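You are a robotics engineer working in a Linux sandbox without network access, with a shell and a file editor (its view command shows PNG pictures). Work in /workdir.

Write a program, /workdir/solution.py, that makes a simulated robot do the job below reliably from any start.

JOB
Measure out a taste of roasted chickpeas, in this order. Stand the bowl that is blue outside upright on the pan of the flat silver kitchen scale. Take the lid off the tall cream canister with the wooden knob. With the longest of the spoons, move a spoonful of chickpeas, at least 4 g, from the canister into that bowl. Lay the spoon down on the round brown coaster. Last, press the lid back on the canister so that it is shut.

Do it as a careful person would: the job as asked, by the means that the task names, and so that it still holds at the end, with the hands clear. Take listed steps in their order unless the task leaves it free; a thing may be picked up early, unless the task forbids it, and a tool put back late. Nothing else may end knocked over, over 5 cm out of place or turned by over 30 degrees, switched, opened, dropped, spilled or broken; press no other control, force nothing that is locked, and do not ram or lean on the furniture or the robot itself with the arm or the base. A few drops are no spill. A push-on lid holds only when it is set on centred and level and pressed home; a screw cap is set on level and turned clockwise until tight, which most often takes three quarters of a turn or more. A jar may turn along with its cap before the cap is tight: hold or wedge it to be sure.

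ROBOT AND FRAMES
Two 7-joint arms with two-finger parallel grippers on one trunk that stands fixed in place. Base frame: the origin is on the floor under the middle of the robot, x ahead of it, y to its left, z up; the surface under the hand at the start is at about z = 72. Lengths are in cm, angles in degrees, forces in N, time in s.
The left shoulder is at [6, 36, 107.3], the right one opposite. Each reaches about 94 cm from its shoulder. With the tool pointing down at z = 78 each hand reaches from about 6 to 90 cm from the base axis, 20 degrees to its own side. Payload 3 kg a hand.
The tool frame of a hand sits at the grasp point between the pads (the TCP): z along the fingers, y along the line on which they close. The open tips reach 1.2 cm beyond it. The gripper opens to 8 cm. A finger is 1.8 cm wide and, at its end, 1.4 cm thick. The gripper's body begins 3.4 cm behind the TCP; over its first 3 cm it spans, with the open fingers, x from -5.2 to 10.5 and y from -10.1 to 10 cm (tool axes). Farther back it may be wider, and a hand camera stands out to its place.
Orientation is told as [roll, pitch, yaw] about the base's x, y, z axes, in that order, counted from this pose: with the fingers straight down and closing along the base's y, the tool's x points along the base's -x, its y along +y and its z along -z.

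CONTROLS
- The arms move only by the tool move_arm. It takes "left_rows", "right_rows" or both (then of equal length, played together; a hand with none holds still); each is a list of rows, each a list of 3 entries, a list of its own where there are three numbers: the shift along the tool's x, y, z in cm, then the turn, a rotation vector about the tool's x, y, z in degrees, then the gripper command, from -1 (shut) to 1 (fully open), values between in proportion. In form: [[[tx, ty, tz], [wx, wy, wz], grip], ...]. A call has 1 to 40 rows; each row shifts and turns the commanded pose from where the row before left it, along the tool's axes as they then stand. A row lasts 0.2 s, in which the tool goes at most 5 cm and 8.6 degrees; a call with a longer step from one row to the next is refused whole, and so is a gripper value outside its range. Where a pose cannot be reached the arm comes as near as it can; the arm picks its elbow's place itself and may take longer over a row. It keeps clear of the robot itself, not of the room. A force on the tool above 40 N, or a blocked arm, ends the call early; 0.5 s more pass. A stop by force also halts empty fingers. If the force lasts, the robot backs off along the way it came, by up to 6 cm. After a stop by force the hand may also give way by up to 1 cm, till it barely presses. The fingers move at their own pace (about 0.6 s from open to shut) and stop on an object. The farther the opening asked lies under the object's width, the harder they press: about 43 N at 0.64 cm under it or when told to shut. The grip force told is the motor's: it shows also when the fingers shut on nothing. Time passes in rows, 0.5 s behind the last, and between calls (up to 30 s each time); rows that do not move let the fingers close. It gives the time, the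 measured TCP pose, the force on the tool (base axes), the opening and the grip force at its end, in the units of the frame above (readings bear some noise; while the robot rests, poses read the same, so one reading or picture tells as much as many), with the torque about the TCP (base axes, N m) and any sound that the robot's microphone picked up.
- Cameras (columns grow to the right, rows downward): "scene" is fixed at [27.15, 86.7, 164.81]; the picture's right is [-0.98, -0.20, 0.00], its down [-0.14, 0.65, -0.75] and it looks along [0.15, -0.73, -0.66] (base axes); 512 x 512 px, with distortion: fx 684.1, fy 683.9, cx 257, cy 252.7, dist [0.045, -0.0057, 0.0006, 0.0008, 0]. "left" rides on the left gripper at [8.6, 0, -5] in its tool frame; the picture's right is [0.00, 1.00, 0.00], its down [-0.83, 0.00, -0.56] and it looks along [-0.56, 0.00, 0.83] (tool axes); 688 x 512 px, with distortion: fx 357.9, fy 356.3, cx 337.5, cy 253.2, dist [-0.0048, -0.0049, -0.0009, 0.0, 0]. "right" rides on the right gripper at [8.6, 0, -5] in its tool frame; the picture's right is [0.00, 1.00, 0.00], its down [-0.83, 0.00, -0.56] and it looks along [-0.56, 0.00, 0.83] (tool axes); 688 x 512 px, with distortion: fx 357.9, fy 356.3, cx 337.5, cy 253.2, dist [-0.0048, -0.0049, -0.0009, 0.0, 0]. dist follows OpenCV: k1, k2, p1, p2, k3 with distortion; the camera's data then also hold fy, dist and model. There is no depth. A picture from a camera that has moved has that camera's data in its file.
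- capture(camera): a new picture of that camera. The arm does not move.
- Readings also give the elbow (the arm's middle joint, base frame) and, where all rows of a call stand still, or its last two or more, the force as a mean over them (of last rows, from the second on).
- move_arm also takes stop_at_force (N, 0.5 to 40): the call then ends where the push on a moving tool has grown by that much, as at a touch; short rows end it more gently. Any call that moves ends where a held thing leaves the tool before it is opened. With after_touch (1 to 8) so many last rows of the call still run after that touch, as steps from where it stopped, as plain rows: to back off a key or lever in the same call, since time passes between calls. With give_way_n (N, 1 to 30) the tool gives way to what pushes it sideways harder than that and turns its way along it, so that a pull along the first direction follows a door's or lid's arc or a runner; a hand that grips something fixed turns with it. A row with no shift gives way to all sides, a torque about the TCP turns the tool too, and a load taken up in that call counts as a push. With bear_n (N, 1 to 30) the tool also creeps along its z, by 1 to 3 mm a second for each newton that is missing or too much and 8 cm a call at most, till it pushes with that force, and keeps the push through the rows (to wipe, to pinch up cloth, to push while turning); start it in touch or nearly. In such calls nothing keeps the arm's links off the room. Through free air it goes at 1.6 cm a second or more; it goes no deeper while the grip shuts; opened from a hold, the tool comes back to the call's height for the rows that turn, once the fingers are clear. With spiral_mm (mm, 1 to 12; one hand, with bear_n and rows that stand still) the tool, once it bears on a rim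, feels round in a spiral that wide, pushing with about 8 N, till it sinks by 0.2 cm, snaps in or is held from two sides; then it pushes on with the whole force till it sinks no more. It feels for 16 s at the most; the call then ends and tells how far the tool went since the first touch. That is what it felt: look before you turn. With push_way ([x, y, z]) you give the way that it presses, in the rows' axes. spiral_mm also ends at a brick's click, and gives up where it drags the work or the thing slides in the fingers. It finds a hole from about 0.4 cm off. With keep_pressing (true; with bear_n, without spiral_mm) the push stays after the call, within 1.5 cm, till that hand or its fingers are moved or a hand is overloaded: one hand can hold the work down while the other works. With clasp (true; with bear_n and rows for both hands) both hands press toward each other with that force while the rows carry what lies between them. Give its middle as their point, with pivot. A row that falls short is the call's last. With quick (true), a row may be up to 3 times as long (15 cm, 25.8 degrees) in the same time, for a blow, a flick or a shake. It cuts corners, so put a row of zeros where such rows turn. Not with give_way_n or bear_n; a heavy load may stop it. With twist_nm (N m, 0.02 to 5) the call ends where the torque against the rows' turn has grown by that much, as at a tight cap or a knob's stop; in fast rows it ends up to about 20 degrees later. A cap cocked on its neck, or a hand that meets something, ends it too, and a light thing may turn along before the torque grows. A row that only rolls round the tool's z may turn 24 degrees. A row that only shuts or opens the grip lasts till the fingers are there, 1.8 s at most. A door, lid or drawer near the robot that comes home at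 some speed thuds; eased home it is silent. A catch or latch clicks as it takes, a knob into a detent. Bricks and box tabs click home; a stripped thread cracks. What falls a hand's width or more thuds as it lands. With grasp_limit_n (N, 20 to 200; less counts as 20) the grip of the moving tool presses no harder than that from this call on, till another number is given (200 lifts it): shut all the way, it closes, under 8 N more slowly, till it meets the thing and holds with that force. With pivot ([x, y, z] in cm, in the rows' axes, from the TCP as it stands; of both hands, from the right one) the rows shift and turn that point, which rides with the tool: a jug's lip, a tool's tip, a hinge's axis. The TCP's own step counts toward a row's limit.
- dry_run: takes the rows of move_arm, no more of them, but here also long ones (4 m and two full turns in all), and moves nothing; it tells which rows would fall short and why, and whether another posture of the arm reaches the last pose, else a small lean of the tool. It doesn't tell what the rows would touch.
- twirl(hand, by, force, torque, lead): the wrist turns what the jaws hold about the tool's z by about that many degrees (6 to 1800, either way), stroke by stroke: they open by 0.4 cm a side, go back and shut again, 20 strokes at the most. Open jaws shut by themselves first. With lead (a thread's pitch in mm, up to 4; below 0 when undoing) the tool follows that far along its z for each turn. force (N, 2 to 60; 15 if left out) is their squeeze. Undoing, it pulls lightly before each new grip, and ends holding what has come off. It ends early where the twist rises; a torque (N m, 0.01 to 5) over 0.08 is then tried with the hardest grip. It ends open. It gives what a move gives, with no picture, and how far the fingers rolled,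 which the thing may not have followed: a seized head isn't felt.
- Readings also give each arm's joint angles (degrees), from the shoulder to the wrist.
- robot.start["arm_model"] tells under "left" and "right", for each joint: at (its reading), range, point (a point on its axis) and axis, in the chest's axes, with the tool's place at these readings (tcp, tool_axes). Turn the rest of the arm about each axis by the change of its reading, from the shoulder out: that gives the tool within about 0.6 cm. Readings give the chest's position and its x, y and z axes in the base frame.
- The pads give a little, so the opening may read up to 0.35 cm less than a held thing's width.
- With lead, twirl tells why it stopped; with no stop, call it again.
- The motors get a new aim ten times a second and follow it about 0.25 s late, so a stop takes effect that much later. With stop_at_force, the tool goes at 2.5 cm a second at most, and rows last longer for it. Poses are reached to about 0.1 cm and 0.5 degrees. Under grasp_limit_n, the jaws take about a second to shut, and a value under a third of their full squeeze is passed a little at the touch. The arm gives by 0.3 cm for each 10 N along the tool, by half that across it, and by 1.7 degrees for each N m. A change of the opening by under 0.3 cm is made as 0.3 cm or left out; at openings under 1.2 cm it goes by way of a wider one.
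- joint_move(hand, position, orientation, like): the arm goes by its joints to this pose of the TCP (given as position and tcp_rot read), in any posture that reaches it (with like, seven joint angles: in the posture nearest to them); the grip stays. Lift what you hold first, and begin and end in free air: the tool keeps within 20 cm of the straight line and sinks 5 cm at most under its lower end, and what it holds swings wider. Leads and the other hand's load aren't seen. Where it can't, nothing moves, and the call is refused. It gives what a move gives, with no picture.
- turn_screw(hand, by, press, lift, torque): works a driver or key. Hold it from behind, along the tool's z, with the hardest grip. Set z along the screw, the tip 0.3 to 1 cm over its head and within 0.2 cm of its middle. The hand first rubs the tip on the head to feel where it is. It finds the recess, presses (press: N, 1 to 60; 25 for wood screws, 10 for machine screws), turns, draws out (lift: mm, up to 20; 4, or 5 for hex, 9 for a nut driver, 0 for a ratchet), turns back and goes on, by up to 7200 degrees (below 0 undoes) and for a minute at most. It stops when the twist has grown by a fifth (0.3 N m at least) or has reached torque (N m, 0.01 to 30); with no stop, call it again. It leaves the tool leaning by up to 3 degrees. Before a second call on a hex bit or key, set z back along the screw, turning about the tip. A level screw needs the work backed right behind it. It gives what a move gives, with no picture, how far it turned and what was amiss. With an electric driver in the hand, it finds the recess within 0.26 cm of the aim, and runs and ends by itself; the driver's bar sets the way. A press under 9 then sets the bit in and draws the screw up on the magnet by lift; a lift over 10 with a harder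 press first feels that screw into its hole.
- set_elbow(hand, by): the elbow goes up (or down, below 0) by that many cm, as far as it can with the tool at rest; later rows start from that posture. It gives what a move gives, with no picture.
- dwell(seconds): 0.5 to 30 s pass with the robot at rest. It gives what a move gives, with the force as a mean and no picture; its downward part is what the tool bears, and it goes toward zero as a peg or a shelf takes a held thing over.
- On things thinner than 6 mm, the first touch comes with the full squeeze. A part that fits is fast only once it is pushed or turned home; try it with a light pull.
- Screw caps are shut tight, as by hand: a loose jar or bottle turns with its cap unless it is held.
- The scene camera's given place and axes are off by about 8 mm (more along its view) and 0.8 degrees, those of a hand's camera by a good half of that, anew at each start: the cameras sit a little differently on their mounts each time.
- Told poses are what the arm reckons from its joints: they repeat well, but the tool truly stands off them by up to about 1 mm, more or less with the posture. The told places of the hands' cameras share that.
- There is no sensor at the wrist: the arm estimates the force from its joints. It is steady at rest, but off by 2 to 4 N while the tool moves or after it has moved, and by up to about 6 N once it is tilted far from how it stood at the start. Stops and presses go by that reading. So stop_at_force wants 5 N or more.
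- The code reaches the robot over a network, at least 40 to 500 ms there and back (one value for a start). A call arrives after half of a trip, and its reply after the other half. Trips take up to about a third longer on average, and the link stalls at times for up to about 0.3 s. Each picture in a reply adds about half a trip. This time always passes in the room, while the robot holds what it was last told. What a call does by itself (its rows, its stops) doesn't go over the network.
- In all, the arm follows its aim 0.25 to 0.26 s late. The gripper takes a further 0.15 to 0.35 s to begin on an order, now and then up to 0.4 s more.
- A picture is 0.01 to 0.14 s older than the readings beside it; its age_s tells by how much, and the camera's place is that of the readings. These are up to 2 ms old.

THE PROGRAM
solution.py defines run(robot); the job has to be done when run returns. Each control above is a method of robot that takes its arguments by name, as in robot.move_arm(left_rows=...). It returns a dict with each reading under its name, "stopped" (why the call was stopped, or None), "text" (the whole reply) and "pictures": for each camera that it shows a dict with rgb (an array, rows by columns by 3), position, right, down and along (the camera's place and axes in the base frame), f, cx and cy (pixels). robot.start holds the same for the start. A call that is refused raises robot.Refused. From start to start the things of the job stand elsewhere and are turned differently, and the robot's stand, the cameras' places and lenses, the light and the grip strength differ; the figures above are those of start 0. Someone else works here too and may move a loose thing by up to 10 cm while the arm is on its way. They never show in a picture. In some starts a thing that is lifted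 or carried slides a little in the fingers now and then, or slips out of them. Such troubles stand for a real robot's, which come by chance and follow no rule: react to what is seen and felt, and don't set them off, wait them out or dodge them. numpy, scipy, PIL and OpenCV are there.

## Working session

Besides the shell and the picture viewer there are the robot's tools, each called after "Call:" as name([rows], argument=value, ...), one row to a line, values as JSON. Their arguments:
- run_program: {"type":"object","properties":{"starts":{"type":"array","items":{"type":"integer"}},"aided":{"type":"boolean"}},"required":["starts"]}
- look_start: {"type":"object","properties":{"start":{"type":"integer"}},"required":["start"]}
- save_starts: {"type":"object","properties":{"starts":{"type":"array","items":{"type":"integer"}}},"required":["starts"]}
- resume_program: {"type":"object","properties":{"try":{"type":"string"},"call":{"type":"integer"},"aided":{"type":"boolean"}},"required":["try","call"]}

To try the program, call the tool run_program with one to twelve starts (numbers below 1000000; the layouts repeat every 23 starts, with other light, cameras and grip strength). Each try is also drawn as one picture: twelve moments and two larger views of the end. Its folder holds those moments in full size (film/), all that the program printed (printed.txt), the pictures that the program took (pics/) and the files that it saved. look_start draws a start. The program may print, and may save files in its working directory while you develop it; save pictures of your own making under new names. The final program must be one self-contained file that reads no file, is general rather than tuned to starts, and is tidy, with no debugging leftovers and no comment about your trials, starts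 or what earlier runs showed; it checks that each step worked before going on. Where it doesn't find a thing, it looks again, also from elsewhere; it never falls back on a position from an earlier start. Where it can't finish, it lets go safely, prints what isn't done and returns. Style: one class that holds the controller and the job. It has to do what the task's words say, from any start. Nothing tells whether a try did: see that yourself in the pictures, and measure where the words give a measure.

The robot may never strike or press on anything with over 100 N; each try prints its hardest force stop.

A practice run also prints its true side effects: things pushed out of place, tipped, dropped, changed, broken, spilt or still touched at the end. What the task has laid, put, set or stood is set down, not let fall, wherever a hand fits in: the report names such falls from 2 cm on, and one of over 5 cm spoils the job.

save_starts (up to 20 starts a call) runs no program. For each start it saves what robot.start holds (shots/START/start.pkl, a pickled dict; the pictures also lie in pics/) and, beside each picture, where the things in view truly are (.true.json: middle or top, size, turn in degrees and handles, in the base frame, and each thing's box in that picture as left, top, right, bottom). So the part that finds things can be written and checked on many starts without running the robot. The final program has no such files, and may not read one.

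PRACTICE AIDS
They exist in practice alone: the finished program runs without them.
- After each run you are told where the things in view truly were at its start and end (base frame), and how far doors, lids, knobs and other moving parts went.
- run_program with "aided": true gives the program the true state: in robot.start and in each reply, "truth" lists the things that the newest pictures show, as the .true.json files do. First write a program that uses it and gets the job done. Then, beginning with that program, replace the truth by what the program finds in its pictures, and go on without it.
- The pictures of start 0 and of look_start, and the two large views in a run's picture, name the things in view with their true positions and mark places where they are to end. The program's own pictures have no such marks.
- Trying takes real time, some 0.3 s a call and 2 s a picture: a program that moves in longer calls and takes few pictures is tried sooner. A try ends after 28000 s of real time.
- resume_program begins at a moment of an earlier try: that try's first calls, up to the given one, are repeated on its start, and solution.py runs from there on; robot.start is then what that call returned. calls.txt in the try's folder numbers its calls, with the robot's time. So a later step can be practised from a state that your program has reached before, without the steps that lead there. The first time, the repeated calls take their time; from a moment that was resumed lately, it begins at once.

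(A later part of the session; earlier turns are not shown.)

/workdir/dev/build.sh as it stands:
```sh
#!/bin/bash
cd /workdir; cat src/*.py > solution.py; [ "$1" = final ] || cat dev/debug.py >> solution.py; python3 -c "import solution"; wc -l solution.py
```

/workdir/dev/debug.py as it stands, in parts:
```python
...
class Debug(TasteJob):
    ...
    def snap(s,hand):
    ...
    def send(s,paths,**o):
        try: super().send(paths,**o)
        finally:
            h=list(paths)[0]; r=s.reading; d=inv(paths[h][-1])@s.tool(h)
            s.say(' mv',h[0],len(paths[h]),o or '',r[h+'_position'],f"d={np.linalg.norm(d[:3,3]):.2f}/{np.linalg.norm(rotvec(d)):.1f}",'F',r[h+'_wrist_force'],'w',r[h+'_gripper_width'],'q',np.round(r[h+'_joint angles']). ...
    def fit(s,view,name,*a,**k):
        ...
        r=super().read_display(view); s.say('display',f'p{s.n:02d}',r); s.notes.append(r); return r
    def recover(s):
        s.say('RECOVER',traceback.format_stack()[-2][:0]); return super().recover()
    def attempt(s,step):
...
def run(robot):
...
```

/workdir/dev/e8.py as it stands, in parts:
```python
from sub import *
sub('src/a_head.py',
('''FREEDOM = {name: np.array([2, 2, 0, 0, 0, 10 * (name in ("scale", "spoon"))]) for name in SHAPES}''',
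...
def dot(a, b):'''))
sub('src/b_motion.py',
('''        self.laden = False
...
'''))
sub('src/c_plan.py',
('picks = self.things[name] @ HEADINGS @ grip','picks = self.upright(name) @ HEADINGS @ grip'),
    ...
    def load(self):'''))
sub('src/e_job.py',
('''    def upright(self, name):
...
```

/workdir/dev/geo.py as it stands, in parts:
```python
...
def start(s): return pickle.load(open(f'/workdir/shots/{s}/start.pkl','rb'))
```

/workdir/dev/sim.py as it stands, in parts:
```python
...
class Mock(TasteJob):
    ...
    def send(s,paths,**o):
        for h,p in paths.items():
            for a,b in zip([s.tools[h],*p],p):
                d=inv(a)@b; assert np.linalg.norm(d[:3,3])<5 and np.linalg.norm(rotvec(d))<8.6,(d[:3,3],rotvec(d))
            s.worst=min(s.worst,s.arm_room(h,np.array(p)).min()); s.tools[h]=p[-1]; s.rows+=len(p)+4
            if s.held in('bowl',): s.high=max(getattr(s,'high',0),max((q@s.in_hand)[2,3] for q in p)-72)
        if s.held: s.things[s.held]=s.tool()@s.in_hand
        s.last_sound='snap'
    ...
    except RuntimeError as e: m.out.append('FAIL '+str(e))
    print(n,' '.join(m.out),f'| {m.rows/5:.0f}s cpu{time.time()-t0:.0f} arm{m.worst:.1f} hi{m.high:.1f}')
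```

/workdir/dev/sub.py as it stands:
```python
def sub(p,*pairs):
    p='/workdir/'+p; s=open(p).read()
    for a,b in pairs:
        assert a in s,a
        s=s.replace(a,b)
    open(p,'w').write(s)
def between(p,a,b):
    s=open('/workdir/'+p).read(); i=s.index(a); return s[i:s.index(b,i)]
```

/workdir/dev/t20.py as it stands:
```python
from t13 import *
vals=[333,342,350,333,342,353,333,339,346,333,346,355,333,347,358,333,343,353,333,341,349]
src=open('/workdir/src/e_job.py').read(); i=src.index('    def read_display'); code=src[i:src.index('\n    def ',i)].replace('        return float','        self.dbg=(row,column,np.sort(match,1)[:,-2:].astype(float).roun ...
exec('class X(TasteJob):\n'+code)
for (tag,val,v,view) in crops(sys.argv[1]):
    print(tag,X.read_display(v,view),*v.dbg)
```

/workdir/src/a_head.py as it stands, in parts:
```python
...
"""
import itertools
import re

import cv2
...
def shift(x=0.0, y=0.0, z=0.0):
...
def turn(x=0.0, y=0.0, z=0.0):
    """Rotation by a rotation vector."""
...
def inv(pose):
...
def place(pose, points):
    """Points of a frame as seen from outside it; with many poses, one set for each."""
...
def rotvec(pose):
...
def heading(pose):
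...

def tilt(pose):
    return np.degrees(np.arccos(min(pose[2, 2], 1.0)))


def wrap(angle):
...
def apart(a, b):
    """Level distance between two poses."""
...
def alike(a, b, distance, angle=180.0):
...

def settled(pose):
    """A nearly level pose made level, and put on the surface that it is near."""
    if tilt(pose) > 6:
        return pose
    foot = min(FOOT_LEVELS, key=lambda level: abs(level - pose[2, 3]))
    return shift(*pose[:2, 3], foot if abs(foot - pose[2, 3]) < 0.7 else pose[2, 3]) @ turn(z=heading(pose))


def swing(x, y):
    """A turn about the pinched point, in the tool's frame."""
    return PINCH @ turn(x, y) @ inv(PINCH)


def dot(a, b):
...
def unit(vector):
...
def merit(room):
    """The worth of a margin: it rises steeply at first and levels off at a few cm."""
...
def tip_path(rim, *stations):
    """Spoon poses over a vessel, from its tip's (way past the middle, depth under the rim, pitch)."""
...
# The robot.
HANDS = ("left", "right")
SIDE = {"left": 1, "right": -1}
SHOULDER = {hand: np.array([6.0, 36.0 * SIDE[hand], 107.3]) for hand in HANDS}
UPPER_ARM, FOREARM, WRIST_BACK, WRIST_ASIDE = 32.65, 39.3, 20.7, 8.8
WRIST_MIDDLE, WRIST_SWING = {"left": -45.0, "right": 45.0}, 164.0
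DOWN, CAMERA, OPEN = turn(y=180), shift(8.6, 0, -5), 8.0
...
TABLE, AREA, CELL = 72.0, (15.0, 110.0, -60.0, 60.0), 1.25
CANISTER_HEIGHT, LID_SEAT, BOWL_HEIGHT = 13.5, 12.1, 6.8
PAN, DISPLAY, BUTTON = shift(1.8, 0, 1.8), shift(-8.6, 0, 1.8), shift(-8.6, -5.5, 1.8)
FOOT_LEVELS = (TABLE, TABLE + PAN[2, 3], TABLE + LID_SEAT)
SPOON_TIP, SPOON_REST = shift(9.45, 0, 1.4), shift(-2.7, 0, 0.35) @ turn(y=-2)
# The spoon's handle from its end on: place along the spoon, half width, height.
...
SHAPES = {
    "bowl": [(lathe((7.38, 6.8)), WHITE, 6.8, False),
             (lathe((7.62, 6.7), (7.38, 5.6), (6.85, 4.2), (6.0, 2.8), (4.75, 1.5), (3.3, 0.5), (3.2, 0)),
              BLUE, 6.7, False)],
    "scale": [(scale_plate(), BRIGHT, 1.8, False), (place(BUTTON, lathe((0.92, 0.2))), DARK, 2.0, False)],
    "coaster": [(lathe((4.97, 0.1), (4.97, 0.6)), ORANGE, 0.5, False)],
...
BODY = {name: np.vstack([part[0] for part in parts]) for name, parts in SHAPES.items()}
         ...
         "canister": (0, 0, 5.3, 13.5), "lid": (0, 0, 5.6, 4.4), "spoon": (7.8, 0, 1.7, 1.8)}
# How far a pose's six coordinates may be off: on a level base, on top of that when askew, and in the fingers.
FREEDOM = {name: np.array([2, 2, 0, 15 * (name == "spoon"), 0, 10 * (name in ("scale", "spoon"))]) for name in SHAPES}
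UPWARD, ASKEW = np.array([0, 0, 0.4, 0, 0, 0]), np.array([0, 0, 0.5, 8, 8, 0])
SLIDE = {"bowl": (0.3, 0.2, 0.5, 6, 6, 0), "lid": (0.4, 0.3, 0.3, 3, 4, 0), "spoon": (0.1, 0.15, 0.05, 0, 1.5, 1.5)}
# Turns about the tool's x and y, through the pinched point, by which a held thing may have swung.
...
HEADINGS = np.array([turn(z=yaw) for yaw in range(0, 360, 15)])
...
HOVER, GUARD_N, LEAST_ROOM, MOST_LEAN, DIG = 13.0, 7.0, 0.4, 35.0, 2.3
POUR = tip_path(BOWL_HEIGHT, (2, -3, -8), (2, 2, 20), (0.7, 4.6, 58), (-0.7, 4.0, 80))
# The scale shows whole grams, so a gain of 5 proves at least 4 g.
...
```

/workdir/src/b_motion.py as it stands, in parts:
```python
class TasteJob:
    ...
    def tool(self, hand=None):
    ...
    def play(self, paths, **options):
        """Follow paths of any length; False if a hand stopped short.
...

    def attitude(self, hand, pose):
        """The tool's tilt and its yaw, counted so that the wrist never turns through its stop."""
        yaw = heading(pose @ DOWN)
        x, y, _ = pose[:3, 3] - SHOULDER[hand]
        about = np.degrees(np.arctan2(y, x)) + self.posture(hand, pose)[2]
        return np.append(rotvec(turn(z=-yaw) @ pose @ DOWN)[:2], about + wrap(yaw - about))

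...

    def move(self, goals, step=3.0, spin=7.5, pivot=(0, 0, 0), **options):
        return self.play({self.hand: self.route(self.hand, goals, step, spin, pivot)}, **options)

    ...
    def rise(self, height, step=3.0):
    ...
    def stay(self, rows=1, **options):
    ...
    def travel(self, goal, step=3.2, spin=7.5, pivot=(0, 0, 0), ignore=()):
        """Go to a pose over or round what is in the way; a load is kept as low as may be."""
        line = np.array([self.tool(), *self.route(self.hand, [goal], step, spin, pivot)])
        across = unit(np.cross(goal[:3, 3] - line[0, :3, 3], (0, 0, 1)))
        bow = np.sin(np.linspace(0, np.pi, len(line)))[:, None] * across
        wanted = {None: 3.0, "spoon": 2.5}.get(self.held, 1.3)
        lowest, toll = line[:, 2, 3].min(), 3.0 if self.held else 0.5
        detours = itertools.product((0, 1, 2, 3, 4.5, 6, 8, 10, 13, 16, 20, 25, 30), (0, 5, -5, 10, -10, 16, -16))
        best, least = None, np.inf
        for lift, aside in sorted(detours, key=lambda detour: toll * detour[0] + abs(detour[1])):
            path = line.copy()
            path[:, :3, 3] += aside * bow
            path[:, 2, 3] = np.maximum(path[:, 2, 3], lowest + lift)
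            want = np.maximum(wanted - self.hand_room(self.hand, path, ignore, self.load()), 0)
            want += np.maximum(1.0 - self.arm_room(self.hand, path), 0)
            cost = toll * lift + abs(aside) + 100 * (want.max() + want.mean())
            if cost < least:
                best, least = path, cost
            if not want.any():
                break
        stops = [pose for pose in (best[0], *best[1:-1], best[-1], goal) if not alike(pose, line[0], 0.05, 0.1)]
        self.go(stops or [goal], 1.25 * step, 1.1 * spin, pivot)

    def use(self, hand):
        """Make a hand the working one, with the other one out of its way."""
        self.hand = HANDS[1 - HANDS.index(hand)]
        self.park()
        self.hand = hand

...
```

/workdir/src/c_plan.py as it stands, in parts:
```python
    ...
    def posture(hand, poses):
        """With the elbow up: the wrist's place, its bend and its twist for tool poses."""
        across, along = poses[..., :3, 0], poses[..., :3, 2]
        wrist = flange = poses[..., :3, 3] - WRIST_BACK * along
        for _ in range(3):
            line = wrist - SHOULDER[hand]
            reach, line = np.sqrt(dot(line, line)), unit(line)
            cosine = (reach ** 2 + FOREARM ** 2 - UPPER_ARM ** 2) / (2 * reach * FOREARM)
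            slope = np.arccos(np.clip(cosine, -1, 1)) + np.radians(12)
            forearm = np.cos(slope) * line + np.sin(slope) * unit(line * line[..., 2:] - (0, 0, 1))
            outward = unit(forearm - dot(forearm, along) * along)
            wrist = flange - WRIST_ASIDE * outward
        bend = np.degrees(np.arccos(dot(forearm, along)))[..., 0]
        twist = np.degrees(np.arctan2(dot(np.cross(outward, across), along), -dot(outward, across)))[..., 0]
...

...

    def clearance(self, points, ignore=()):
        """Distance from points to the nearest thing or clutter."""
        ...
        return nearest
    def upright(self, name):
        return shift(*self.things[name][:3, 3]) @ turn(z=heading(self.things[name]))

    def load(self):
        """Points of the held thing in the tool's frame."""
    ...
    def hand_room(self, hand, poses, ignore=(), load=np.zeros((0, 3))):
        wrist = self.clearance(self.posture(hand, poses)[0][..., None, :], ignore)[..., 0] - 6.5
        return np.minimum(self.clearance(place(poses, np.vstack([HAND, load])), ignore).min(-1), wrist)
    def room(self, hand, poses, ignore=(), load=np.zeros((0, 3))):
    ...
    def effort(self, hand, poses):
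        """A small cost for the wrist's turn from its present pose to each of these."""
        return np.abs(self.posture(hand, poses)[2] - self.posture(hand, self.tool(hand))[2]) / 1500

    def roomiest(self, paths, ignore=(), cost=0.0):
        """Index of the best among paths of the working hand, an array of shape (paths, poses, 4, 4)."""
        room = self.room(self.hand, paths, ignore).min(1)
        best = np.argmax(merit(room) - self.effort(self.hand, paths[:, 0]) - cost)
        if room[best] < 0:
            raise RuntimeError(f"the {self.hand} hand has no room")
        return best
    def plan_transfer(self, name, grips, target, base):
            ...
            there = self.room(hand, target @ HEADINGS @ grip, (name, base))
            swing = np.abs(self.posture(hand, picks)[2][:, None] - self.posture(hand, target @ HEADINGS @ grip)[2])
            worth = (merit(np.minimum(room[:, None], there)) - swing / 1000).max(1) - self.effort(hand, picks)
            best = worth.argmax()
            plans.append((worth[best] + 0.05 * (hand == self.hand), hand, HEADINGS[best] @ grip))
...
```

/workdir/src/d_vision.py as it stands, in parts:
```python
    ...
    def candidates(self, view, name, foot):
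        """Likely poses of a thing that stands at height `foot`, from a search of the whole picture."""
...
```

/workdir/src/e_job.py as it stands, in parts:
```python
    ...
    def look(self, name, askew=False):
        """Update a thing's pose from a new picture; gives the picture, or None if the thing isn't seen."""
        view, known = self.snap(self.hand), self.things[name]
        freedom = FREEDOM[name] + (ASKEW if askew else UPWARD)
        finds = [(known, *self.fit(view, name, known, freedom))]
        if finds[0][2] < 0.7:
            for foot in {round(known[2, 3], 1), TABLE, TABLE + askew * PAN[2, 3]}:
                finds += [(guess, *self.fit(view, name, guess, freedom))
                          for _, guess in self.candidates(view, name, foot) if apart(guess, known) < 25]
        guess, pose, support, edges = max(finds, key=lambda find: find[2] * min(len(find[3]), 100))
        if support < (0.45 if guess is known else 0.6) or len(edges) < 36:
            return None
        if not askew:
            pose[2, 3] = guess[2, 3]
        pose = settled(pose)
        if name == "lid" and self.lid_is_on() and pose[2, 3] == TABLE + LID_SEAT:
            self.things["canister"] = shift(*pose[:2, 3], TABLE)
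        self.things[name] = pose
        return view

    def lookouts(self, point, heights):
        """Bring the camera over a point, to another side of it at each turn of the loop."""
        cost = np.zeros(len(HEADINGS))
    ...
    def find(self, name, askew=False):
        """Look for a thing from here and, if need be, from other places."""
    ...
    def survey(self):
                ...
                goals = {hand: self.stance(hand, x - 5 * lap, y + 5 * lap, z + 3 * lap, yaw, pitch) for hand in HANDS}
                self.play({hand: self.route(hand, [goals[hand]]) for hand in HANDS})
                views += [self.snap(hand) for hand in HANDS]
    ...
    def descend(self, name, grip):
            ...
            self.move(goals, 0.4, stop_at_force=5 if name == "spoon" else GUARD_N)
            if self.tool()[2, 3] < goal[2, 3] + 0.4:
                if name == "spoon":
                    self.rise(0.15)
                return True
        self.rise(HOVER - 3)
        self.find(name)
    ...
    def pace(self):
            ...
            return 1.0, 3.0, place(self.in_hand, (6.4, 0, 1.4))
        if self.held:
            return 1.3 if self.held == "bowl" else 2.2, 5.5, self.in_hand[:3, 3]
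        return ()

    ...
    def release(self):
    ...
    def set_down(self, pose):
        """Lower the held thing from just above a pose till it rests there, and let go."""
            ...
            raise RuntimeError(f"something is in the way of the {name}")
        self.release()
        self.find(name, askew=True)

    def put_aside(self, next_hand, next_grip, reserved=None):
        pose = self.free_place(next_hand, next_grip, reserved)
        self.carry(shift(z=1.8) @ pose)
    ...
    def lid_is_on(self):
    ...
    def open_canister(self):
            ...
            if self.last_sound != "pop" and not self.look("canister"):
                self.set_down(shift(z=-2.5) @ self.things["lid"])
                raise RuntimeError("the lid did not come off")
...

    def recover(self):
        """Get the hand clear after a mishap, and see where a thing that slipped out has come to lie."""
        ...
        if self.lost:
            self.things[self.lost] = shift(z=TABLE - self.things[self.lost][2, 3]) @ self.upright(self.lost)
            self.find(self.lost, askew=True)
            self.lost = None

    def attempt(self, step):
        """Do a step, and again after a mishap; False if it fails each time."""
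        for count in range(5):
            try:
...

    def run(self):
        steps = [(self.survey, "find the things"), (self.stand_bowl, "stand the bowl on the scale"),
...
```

```bash
cd /workdir/dev && cat > e9.py <<'E'
from sub import *
sub('src/a_head.py',
(between('src/a_head.py','# How far a pose\'s six','SLIDE ='),'''# How far a pose's six coordinates may be off: on a level base, on top of that when askew, and in the fingers.
FREEDOM = {name: np.array([2, 2, 0, 0, 0, 10 * (name in ("scale", "spoon"))]) for name in SHAPES}
UPWARD, ROLLED, ASKEW = np.array([(0, 0, 0.4, 0, 0, 0), (0, 0, 0.4, 8, 0, 0), (0, 0, 0.5, 8, 8, 0)])
'''),
(between('src/a_head.py','def settled','def swing'),'''def levelled(pose, foot):
    """A pose stood upright at a height."""
    return shift(*pose[:2, 3], foot) @ turn(z=heading(pose))


'''),
('FOOT_LEVELS = (TABLE, TABLE + PAN[2, 3], TABLE + LID_SEAT)\n',''),
('POUR = tip_path(BOWL_HEIGHT, (2, -3, -8), (2, 2, 20), (0.7, 4.6, 58), (-0.7, 4.0, 80))',
 'POUR = tip_path(BOWL_HEIGHT, (2, -3, -8), (2, -0.5, 6), (2, 2, 20), (1.6, 3, 33), (1.1, 3.9, 46), (0.7, 4.6, 58),\n                (0, 4.3, 69), (-0.7, 4, 80))'))
sub('src/b_motion.py',
(between('src/b_motion.py','    def attitude','    def move('),'''    def winding(self, hand, pose):
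        """The tool's yaw, counted so that the wrist never turns through its stop."""
        x, y, _ = pose[:3, 3] - SHOULDER[hand]
        about = np.degrees(np.arctan2(y, x)) + self.posture(hand, pose).twist
        return about + wrap(heading(pose @ DOWN) - about)

    def route(self, hand, goals, step=3.0, spin=7.5, pivot=(0, 0, 0), far=False):
        """Poses through the goals, on which the point `pivot` of the tool's frame goes straight.

        The tool takes the shortest turn, but on a `far` way the one that the wrist's stop allows.
        """
        poses = [self.tool(hand)]
        for goal in goals:
            a, b = (np.append(place(pose, pivot), attitude(pose)) for pose in (poses[-1], goal))
            b[5] = a[5] + (self.winding(hand, goal) - self.winding(hand, poses[-1]) if far else wrap(b[5] - a[5]))
            count = int(max(np.linalg.norm((b - a)[:3]) / step, np.linalg.norm((b - a)[3:]) / spin)) + 1
            for mix in np.linspace(a, b, count + 1)[1:]:
                poses.append(shift(*mix[:3]) @ turn(z=mix[5]) @ turn(*mix[3:5]) @ DOWN @ inv(shift(*pivot)))
        return poses[1:]

'''),
('''        line = np.array([self.tool(), *self.route(self.hand, [goal], step, spin, pivot)])''',
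 '''        far = not alike(self.tool(), goal, 10.0, 30.0)
        line = np.array([self.tool(), *self.route(self.hand, [goal], step, spin, pivot, far)])'''),
('''    def use(self, hand):''','''    def unwind(self):
        """Bring an arm that has run into its joints' stops back to the posture in which it began."""
        self.move([shift(z=max(TABLE + 30 - self.tool()[2, 3], 1)) @ self.tool()], 1.5)
        if self.tool()[2, 3] > TABLE + 20:
            position, orientation, like = (self.robot.start[self.hand + key]
                                           for key in ("_position", "_tcp_rot", "_joint angles"))
            self.reading = self.robot.joint_move(hand=self.hand, position=position, orientation=orientation, like=like)
            self.stay()

    def use(self, hand):'''))
sub('src/a_head.py',('''def tilt(pose):''','''def attitude(tool):
    """A tool pose as its lean about x and y, and its yaw."""
    yaw = heading(tool @ DOWN)
    return np.append(rotvec(turn(z=-yaw) @ tool @ DOWN)[:2], yaw)


def tilt(pose):'''),
('import itertools\nimport re\n','import collections\nimport itertools\nimport re\n'),
('''HANDS = ("left", "right")\n''','''Posture = collections.namedtuple("Posture", "wrist roll bend twist")\nHANDS = ("left", "right")\n'''))
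sub('src/c_plan.py',
(between('src/c_plan.py','        """With the elbow up','    def clearance'),'''        """With the elbow up: the wrist's place, the forearm's roll, the wrist's bend and its twist for tool poses."""
        across, along = poses[..., :3, 0], poses[..., :3, 2]
        wrist = flange = poses[..., :3, 3] - WRIST_BACK * along
        for _ in range(3):
            line = wrist - SHOULDER[hand]
            reach, line = np.sqrt(dot(line, line)), unit(line)
            cosine = (reach ** 2 + FOREARM ** 2 - UPPER_ARM ** 2) / (2 * reach * FOREARM)
            slope, under = np.arccos(np.clip(cosine, -1, 1)) + np.radians(12), unit(line * line[..., 2:] - (0, 0, 1))
            forearm = np.cos(slope) * line + np.sin(slope) * under
            outward = unit(forearm - dot(forearm, along) * along)
            wrist = flange - WRIST_ASIDE * outward
        inward = np.cos(slope) * under - np.sin(slope) * line
        angles = (np.arctan2(dot(np.cross(forearm, inward), along), dot(inward, along)),
                  np.arccos(np.clip(dot(forearm, along), -1, 1)),
                  np.arctan2(dot(np.cross(outward, across), along), -dot(outward, across)))
        roll, bend, twist = np.degrees(angles)[..., 0]
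        return Posture(wrist, roll, bend, WRIST_MIDDLE[hand] + wrap(twist - WRIST_MIDDLE[hand]))

    def arm_room(self, hand, poses):
        """Margin to the arm's full stretch, a straight wrist and the wrist's stop, all scaled as cm."""
        wrist, _, bend, twist = self.posture(hand, poses)
        stretch = UPPER_ARM + FOREARM - 0.5 - np.linalg.norm(wrist - SHOULDER[hand], axis=-1)
        return np.minimum.reduce([stretch, bend / 6, (WRIST_SWING - np.abs(twist - WRIST_MIDDLE[hand])) / 10])

'''),
('self.posture(hand, poses)[0][..., None, :]','self.posture(hand, poses).wrist[..., None, :]'),
('np.abs(self.posture(hand, poses)[2] - self.posture(hand, self.tool(hand))[2])','np.abs(self.posture(hand, poses).twist - self.posture(hand, self.tool(hand)).twist)'),
(between('src/c_plan.py','        room = self.room(self.hand, paths, ignore).min(1)','            raise RuntimeError(f"the {self.hand} hand has no room")'),
'''        hand, arm = self.hand_room(self.hand, paths, ignore).min(1), self.arm_room(self.hand, paths).min(1)
        strain = np.abs(self.posture(self.hand, paths).roll).max(1) / 250
        worth = merit(hand) + merit(arm) - strain ** 2 - self.effort(self.hand, paths[:, 0]) - cost
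        best = np.argmax(worth + 10 * (np.minimum(hand, arm) > 0))
        if min(hand[best], arm[best]) < -0.5:
'''),
('''            swing = np.abs(self.posture(hand, picks)[2][:, None] - self.posture(hand, target @ HEADINGS @ grip)[2])
            worth = (merit(np.minimum(room[:, None], there)) - swing / 1000).max(1) - self.effort(hand, picks)
''','''            twist = self.posture(hand, picks).twist[:, None] - self.posture(hand, target @ HEADINGS @ grip).twist
            worth = (merit(np.minimum(room[:, None], there)) - np.abs(twist) / 1000).max(1) - self.effort(hand, picks)
'''),
('''        return shift(*self.things[name][:3, 3]) @ turn(z=heading(self.things[name]))
''','''        return levelled(self.things[name], self.things[name][2, 3])

    def ground(self, name, pose):
        """Height of the surface under a thing at this place."""
        if name == "lid" and (self.lid_is_on() or apart(pose, self.things["canister"]) < 3):
            return TABLE + LID_SEAT
        x, y, _ = np.abs(place(inv(self.things["scale"]), pose[:3, 3]))
        return TABLE + PAN[2, 3] * (name != "scale" and x < 11 and y < 8.5)
'''))
sub('src/e_job.py',
(between('src/e_job.py','        view, known = self.snap(self.hand), self.things[name]\n        freedom','        if name == "lid" and self.lid_is_on()'),
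'''        view, known = self.snap(self.hand), self.things[name]
        askew = askew and name != "spoon"
        freedom = FREEDOM[name] + (ASKEW if askew else ROLLED if name == "spoon" else UPWARD)
        finds = [(known, *self.fit(view, name, known, freedom))]
        if finds[0][2] < 0.7:
            for foot in {TABLE, TABLE + PAN[2, 3], self.ground(name, known)}:
                guesses = [guess for _, guess in self.candidates(view, name, foot)
                           if apart(guess, known) < 25 and self.ground(name, guess) == foot]
                finds += [(guess, *self.fit(view, name, guess, freedom)) for guess in guesses]
        guess, pose, support, edges = max(finds, key=lambda find: find[2] * min(len(find[3]), 100))
        if support < (0.45 if guess is known else 0.6) or len(edges) < 36:
            return None
        if name == "spoon":
            pose = levelled(pose, guess[2, 3])
        elif not askew:
            pose[2, 3] = guess[2, 3]
        elif tilt(pose) < 6:
            foot = self.ground(name, pose)
            pose = levelled(pose, foot if abs(pose[2, 3] - foot) < 0.7 else pose[2, 3])
'''),
('''                pose = settled(pose)\n''',''),
('''                self.play({hand: self.route(hand, [goals[hand]]) for hand in HANDS})''','''                self.play({hand: self.route(hand, [goals[hand]], far=True) for hand in HANDS})'''),
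('''            if self.tool()[2, 3] < goal[2, 3] + 0.4:
                if name == "spoon":
                    self.rise(0.15)
                return True
''','''            short = self.tool()[2, 3] - goal[2, 3]
            if name == "spoon" and short < 2.2:
                self.things[name] = shift(z=max(short, 0)) @ self.things[name]
                self.rise(0.15)
                return True
            if short < 0.4:
                return True
'''),
('''        self.release()
        self.find(name, askew=True)

    def put_aside''','''        self.release()
        self.things[name] = levelled(pose, pose[2, 3])
        self.find(name, askew=True)

    def put_aside'''),
('''                self.set_down(shift(z=-2.5) @ self.things["lid"])''','''                self.set_down(levelled(self.things["lid"], TABLE + LID_SEAT))'''),
('''    def recover(self):''','''    def recover(self, trouble):'''),
('''            self.things[self.lost] = shift(z=TABLE - self.things[self.lost][2, 3]) @ self.upright(self.lost)
            self.find(self.lost, askew=True)
            self.lost = None
''','''            pose = self.things[self.lost]
            self.things[self.lost] = levelled(pose, self.ground(self.lost, pose))
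            self.find(self.lost, askew=True)
            self.lost = None
'''),
('''        if self.held:
            self.rise(2.0, 1.0)
        elif''','''        if "out of reach" in trouble and not self.laden and self.held != "bowl":
            self.unwind()
        elif self.held:
            self.rise(2.0, 1.0)
        elif'''),
(between('src/e_job.py','        for count in range(5):','    def run(self)'),'''        trouble = ""
        for _ in range(6):
            try:
                if trouble:
                    self.recover(trouble)
                step()
                return True
            except (RuntimeError, self.robot.Refused) as error:
                trouble = f"Trouble: {error}."
                print(trouble)
        return False

'''))
sub('dev/debug.py',("def recover(s):","def recover(s,t):"),("super().recover()","super().recover(t)"),("s.posture(h,s.tool(h))[2]","s.posture(h,s.tool(h)).twist"))
sub('dev/sim.py',("            s.worst=min(","            s.roll=max(getattr(s,'roll',0),np.abs(s.posture(h,np.array(p)).roll).max() if s.laden else 0); s.worst=min("),("hi{m.high:.1f}","hi{m.high:.1f} roll{m.roll:.0f}"))
E
python3 e9.py && python3 sim.py 2>&1 | grep -v Done| cut -c1-210
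```

```text
0 r:bowl7.9 h-15/4.8 r:lid1.3 put(42,15)c7.0 r:spoon1.2(s5.5 b25) h-60/6.7 h-60/2.5 h-15/3.0 r:lid5.0 h0/8.5 | 196s cpu1 arm0.1 hi3.6 roll57
1 l:bowl5.2 h-105/5.1 l:lid1.3 put(53,18)c6.4 r:spoon2.8(s5.0 b20) h-60/8.1 h-60/2.3 h15/1.5 r:lid6.3 h-30/7.2 | 195s cpu1 arm1.5 hi3.6 roll53
2 l:bowl5.0 h-75/7.1 l:lid1.3 put(62,15)c7.7 l:spoon4.3(s5.5 b33) h45/4.7 h30/0.8 h30/1.9 l:lid4.5 h-15/5.6 | 197s cpu1 arm-3.1 hi3.6 roll46
3 l:bowl5.2 h-90/5.7 l:lid1.3 put(66,20)c8.7 l:spoon1.6(s5.0 b20) h45/5.1 h30/2.3 h0/1.8 l:lid4.8 h15/7.2 | 201s cpu1 arm1.0 hi3.6 roll54
4 r:bowl6.9 h-15/5.7 r:lid1.3 put(51,7)c7.5 r:spoon0.6(s5.5 b33) h-60/3.5 h-75/2.6 h15/0.6 r:lid5.1 h0/4.3 | 189s cpu1 arm0.6 hi3.6 roll52
5 l:bowl4.7 h-90/5.7 l:lid1.3 put(37,24)c7.8 r:spoon1.5(s5.0 b20) h-45/5.0 h-60/2.3 h-15/3.6 r:lid5.5 h-30/6.9 | 200s cpu1 arm0.1 hi3.6 roll59
6 l:bowl5.6 h90/4.6 l:lid1.3 put(64,14)c6.5 r:spoon1.4(s5.0 b20) h-45/7.0 h-60/2.3 put(50,-0)c5.2 l:spoon2.5(s5.0 b20) h15/3.9 l:lid5.1 h-15/6.7 | 229s cpu1 arm0.6 hi3.6 roll50
7 l:bowl5.1 h-75/5.1 l:lid1.3 put(63,16)c8.8 l:spoon4.8(s5.0 b20) h45/5.5 h30/2.3 h15/3.3 l:lid4.7 h15/8.4 | 191s cpu1 arm2.4 hi3.6 roll55
8 l:bowl4.1 h30/6.6 l:lid1.3 put(69,-3)c7.9 l:spoon1.4(s5.0 b20) h60/5.9 h30/2.3 h75/3.1 l:lid5.2 h15/5.6 | 192s cpu1 arm3.5 hi3.6 roll56
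9 l:bowl5.9 h-90/5.6 l:lid1.3 put(53,8)c4.5 r:spoon2.7(s5.0 b20) h-60/7.5 h-60/2.3 h15/3.5 r:lid5.4 h-30/7.5 | 192s cpu1 arm1.6 hi3.6 roll52
10 l:bowl4.6 h-105/5.6 l:lid1.3 put(57,14)c5.8 l:spoon4.1(s5.0 b20) h60/6.4 h30/2.3 h15/4.2 l:lid3.8 h-15/7.5 | 195s cpu1 arm2.8 hi3.6 roll57
11 l:bowl4.6 h30/6.9 l:lid1.3 put(67,-8)c6.9 l:spoon2.3(s5.0 b20) h60/7.8 h15/2.3 h-75/1.0 l:lid3.9 h-15/6.6 | 203s cpu1 arm1.3 hi3.6 roll47
12 l:bowl4.7 h-60/5.6 l:lid1.3 put(61,15)c7.7 l:spoon2.5(s5.0 b20) h45/6.8 h30/2.3 h-75/1.8 l:lid3.8 h-45/7.1 | 194s cpu1 arm1.1 hi3.6 roll57
13 l:bowl5.8 h60/6.0 l:lid1.3 put(52,12)c11.9 r:spoon2.8(s5.0 b20) h-60/4.1 h-45/2.3 h0/2.2 r:lid5.5 h-15/5.5 | 201s cpu1 arm0.1 hi3.6 roll73
14 l:bowl5.2 h-90/6.0 l:lid1.3 put(53,9)c11.2 l:spoon2.0(s10.0 b0) put(31,7)c9.7 l:spoon5.4(s5.0 b20) h15/4.2 h30/2.3 h45/4.4 r:lid5.7 h-30/6.2 | 216s cpu2 arm0.0 hi3.6 roll60
15 l:bowl5.2 h-75/5.1 l:lid1.3 put(58,-1)c2.5 r:spoon2.6(s5.0 b20) h-60/8.4 h-60/2.3 h-30/3.3 l:lid3.0 h30/3.0 | 201s cpu1 arm1.5 hi3.6 roll53
16 l:bowl4.8 h-105/5.6 l:lid1.3 put(63,14)c6.5 l:spoon1.8(s5.0 b20) h45/6.7 h30/2.3 h-15/3.2 l:lid4.8 h15/7.7 | 187s cpu1 arm1.7 hi3.6 roll57
17 l:bowl6.5 h60/6.5 r:lid1.3 put(43,13)c10.0 r:spoon3.1(s5.0 b20) h-60/4.6 h-60/2.3 h-15/5.2 r:lid4.8 h0/6.0 | 201s cpu1 arm3.4 hi3.6 roll53
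18 r:bowl6.9 h-30/4.8 r:lid1.3 put(56,11)c3.4 r:spoon2.2(s5.0 b20) h-60/7.8 h-60/2.3 h90/3.4 l:lid3.8 h0/8.0 | 198s cpu1 arm3.1 hi3.6 roll53
19 l:bowl3.5 h-15/6.9 l:lid1.3 put(57,15)c5.4 l:spoon0.6(s5.0 b20) h60/7.3 h30/2.2 h30/3.9 l:lid3.7 h0/7.2 | 191s cpu1 arm2.2 hi3.6 roll55
20 l:bowl3.9 h-45/3.6 l:lid1.3 put(68,9)c8.7 r:spoon2.8(s5.0 b20) h-60/7.1 h-60/2.3 h90/1.7 l:lid6.1 h15/6.9 | 212s cpu1 arm2.8 hi3.6 roll53
21 l:bowl4.6 h30/5.9 l:lid1.3 put(54,-3)c3.4 r:spoon3.8(s5.0 b20) h-60/8.3 h-60/2.3 h-30/4.9 r:lid3.8 h-15/8.6 | 193s cpu1 arm1.3 hi3.6 roll54
22 l:bowl5.0 h-105/5.6 l:lid1.3 put(60,15)c7.5 l:spoon2.2(s5.0 b20) h45/5.0 h30/2.3 h-75/1.8 l:lid4.3 h-30/6.9 | 194s cpu1 arm1.3 hi3.6 roll57
```

```bash
cd /workdir/dev && cat > stress.py <<'E'
from sim import *
import io,contextlib,collections,traceback
class S(Mock):
    def __init__(s,n,seed):
        super().__init__(n); s.rng=np.random.default_rng(seed); r=s.rng; s.bad=[]; s.fillv=r.uniform(4,5.2)
        s.droop=r.choice([0,0,5,12,20,30]); s.what=r.choice(['spoon','spoon','bowl','canister','coaster','none']); n=s.what
        if n!='none':
            for _ in range(200):
                a,d=r.uniform(0,6.3),r.uniform(4,10); p=shift(d*np.cos(a),d*np.sin(a))@s.things[n]@turn(z=r.uniform(-25,25))
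                pts=place(p,BODY[n])
                if s.clearance(pts,(n,'lid') if n=='canister' else (n,)).min()>1.0 and pts[:,0].min()>s.table_box[0][0]-3: break
            else: p=s.things[n]
            s.things[n]=p
            if n=='canister': s.things['lid']=shift(z=LID_SEAT)@p
    def fill_depth(s,*a): return s.fillv
    def check_hold(s):
        if s.held=='spoon' and s.laden and s.droop:
            s.in_hand=swing(0,-s.droop)@s.in_hand; s.things['spoon']=s.tool()@s.in_hand; s.out.append(f'droop{s.droop}'); s.droop=0
    def send(s,paths,**o):
        for h,p in paths.items():
            P=np.array([s.tools[h],*p]); W=s.posture(h,P); fn=[f.name for f in traceback.extract_stack()]
            st=71.95-np.linalg.norm(W.wrist-SHOULDER[h],axis=-1)
            tag='/'.join(f for f in fn if f in('scoop','pour','take','hover','put_aside','lookouts','park','set_down','descend','rise'))
            if st.min()<-1: s.bad.append(f'reach{st.min():.0f}:{tag}')
            j=np.abs(np.diff(W.twist)); k=(j>200)&(W.bend[1:]>15)
            if k.any(): s.bad.append(f'stop:{tag}')
            if 'travel' in fn:
                c=s.hand_room(h,P[1:],('spoon',) if not s.held else (),s.load())
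                if c.min()<min(0,c[0]-0.1,c[-1]-0.1): s.bad.append(f'hit{c.min():.1f}:{tag}')
        super().send(paths,**o)
    def unwind(s): pass
if __name__=='__main__':
  cnt=collections.Counter()
  for seed in range(int(sys.argv[1]),int(sys.argv[2])):
    m=S(seed%23,seed); f=io.StringIO()
    with contextlib.redirect_stdout(f): m.run()
    t=f.getvalue().strip().split('\n'); ok=t[-1].startswith('Done'); cnt[ok]+=1
    if len(t)>1 or m.bad or len(sys.argv)>3: print(seed,seed%23,m.what,sorted(set(t[:-1])),t[-1][:25],sorted(set(m.bad)),' '.join(m.out)[-200:] if not ok or len(sys.argv)>3 else '',flush=True)
  print(cnt)
E
(python3 stress.py 0 115 > s0.txt 2>&1 & python3 stress.py 115 230 > s1.txt 2>&1; wait); cut -c1-330 s0.txt s1.txt
```

```text
26 3 spoon [] Done, with 9 g of chickpe ['stop:take/descend'] 
<string>:59: RuntimeWarning: invalid value encountered in arccos
94 2 coaster [] Done, with 9 g of chickpe ['reach-3:scoop/hover'] 
114 22 spoon [] Done, with 9 g of chickpe ['hit-0.5:hover'] 
Counter({True: 115})
117 2 spoon [] Done, with 9 g of chickpe ['reach-2:scoop/hover'] 
140 2 canister [] Done, with 9 g of chickpe ['reach-2:scoop/hover'] 
<string>:59: RuntimeWarning: invalid value encountered in arccos
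165 4 canister [] Done, with 9 g of chickpe ['stop:set_down/set_down'] 
171 10 coaster [] Done, with 9 g of chickpe ['hit-0.4:hover'] 
183 22 none [] Done, with 9 g of chickpe ['hit-0.5:hover'] 
210 3 coaster [] Done, with 9 g of chickpe ['hit-0.5:hover', 'reach-2:scoop/hover'] 
Counter({True: 115})
```

```bash
cd /workdir/dev && python3 - <<'E'
from sub import *
sub('src/a_head.py',('np.arccos(min(pose[2, 2], 1.0))','np.arccos(np.clip(pose[2, 2], -1, 1))'))
E
python3 t13.py '011*'; python3 t20.py '011*' | cut -c1-90; cd ..; dev/build.sh
```

```text
011_54:14 333.0 9 8 [[0.76, 0.95], [0.76, 0.95], [0.77, 0.92]]
011_54:34 342.0 7 7 [[0.65, 0.93], [0.31, 0.96], [0.64, 0.93]]
011_55:17 333.0 7 7 [[0.69, 0.93], [0.71, 0.94], [0.75, 0.96]]
011_55:34 nan 7 8 [[0.51, 0.67], [0.28, 0.92], [0.73, 0.9]]
011_55:35 343.0 7 7 [[0.73, 0.93], [0.3, 0.92], [0.74, 0.92]]
011_56:18 333.0 7 7 [[0.76, 0.95], [0.77, 0.95], [0.79, 0.93]]
011_56:39 343.0 7 9 [[0.78, 0.95], [0.33, 0.92], [0.77, 0.9]]
011_57:14 333.0 9 8 [[0.78, 0.93], [0.79, 0.92], [0.76, 0.87]]
011_57:31 338.0 7 8 [[0.78, 0.94], [0.77, 0.93], [0.77, 0.94]]
011_58:14 333.0 7 7 [[0.72, 0.94], [0.74, 0.95], [0.77, 0.95]]
011_58:31 344.0 7 8 [[0.69, 0.92], [0.31, 0.93], [0.33, 0.94]]
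011_59:17 333.0 8 8 [[0.76, 0.93], [0.75, 0.92], [0.76, 0.9]]
011_59:34 344.0 6 8 [[0.77, 0.96], [0.31, 0.95], [0.34, 0.94]]
011_60:14 333.0 7 7 [[0.71, 0.94], [0.73, 0.94], [0.76, 0.95]]
011_61:14 333.0 7 7 [[0.7, 0.92], [0.7, 0.93], [0.74, 0.95]]
011_61:33 333.0 7 8 [[0.71, 0.94], [0.71, 0.94], [0.74, 0.95]]
1269 solution.py
```

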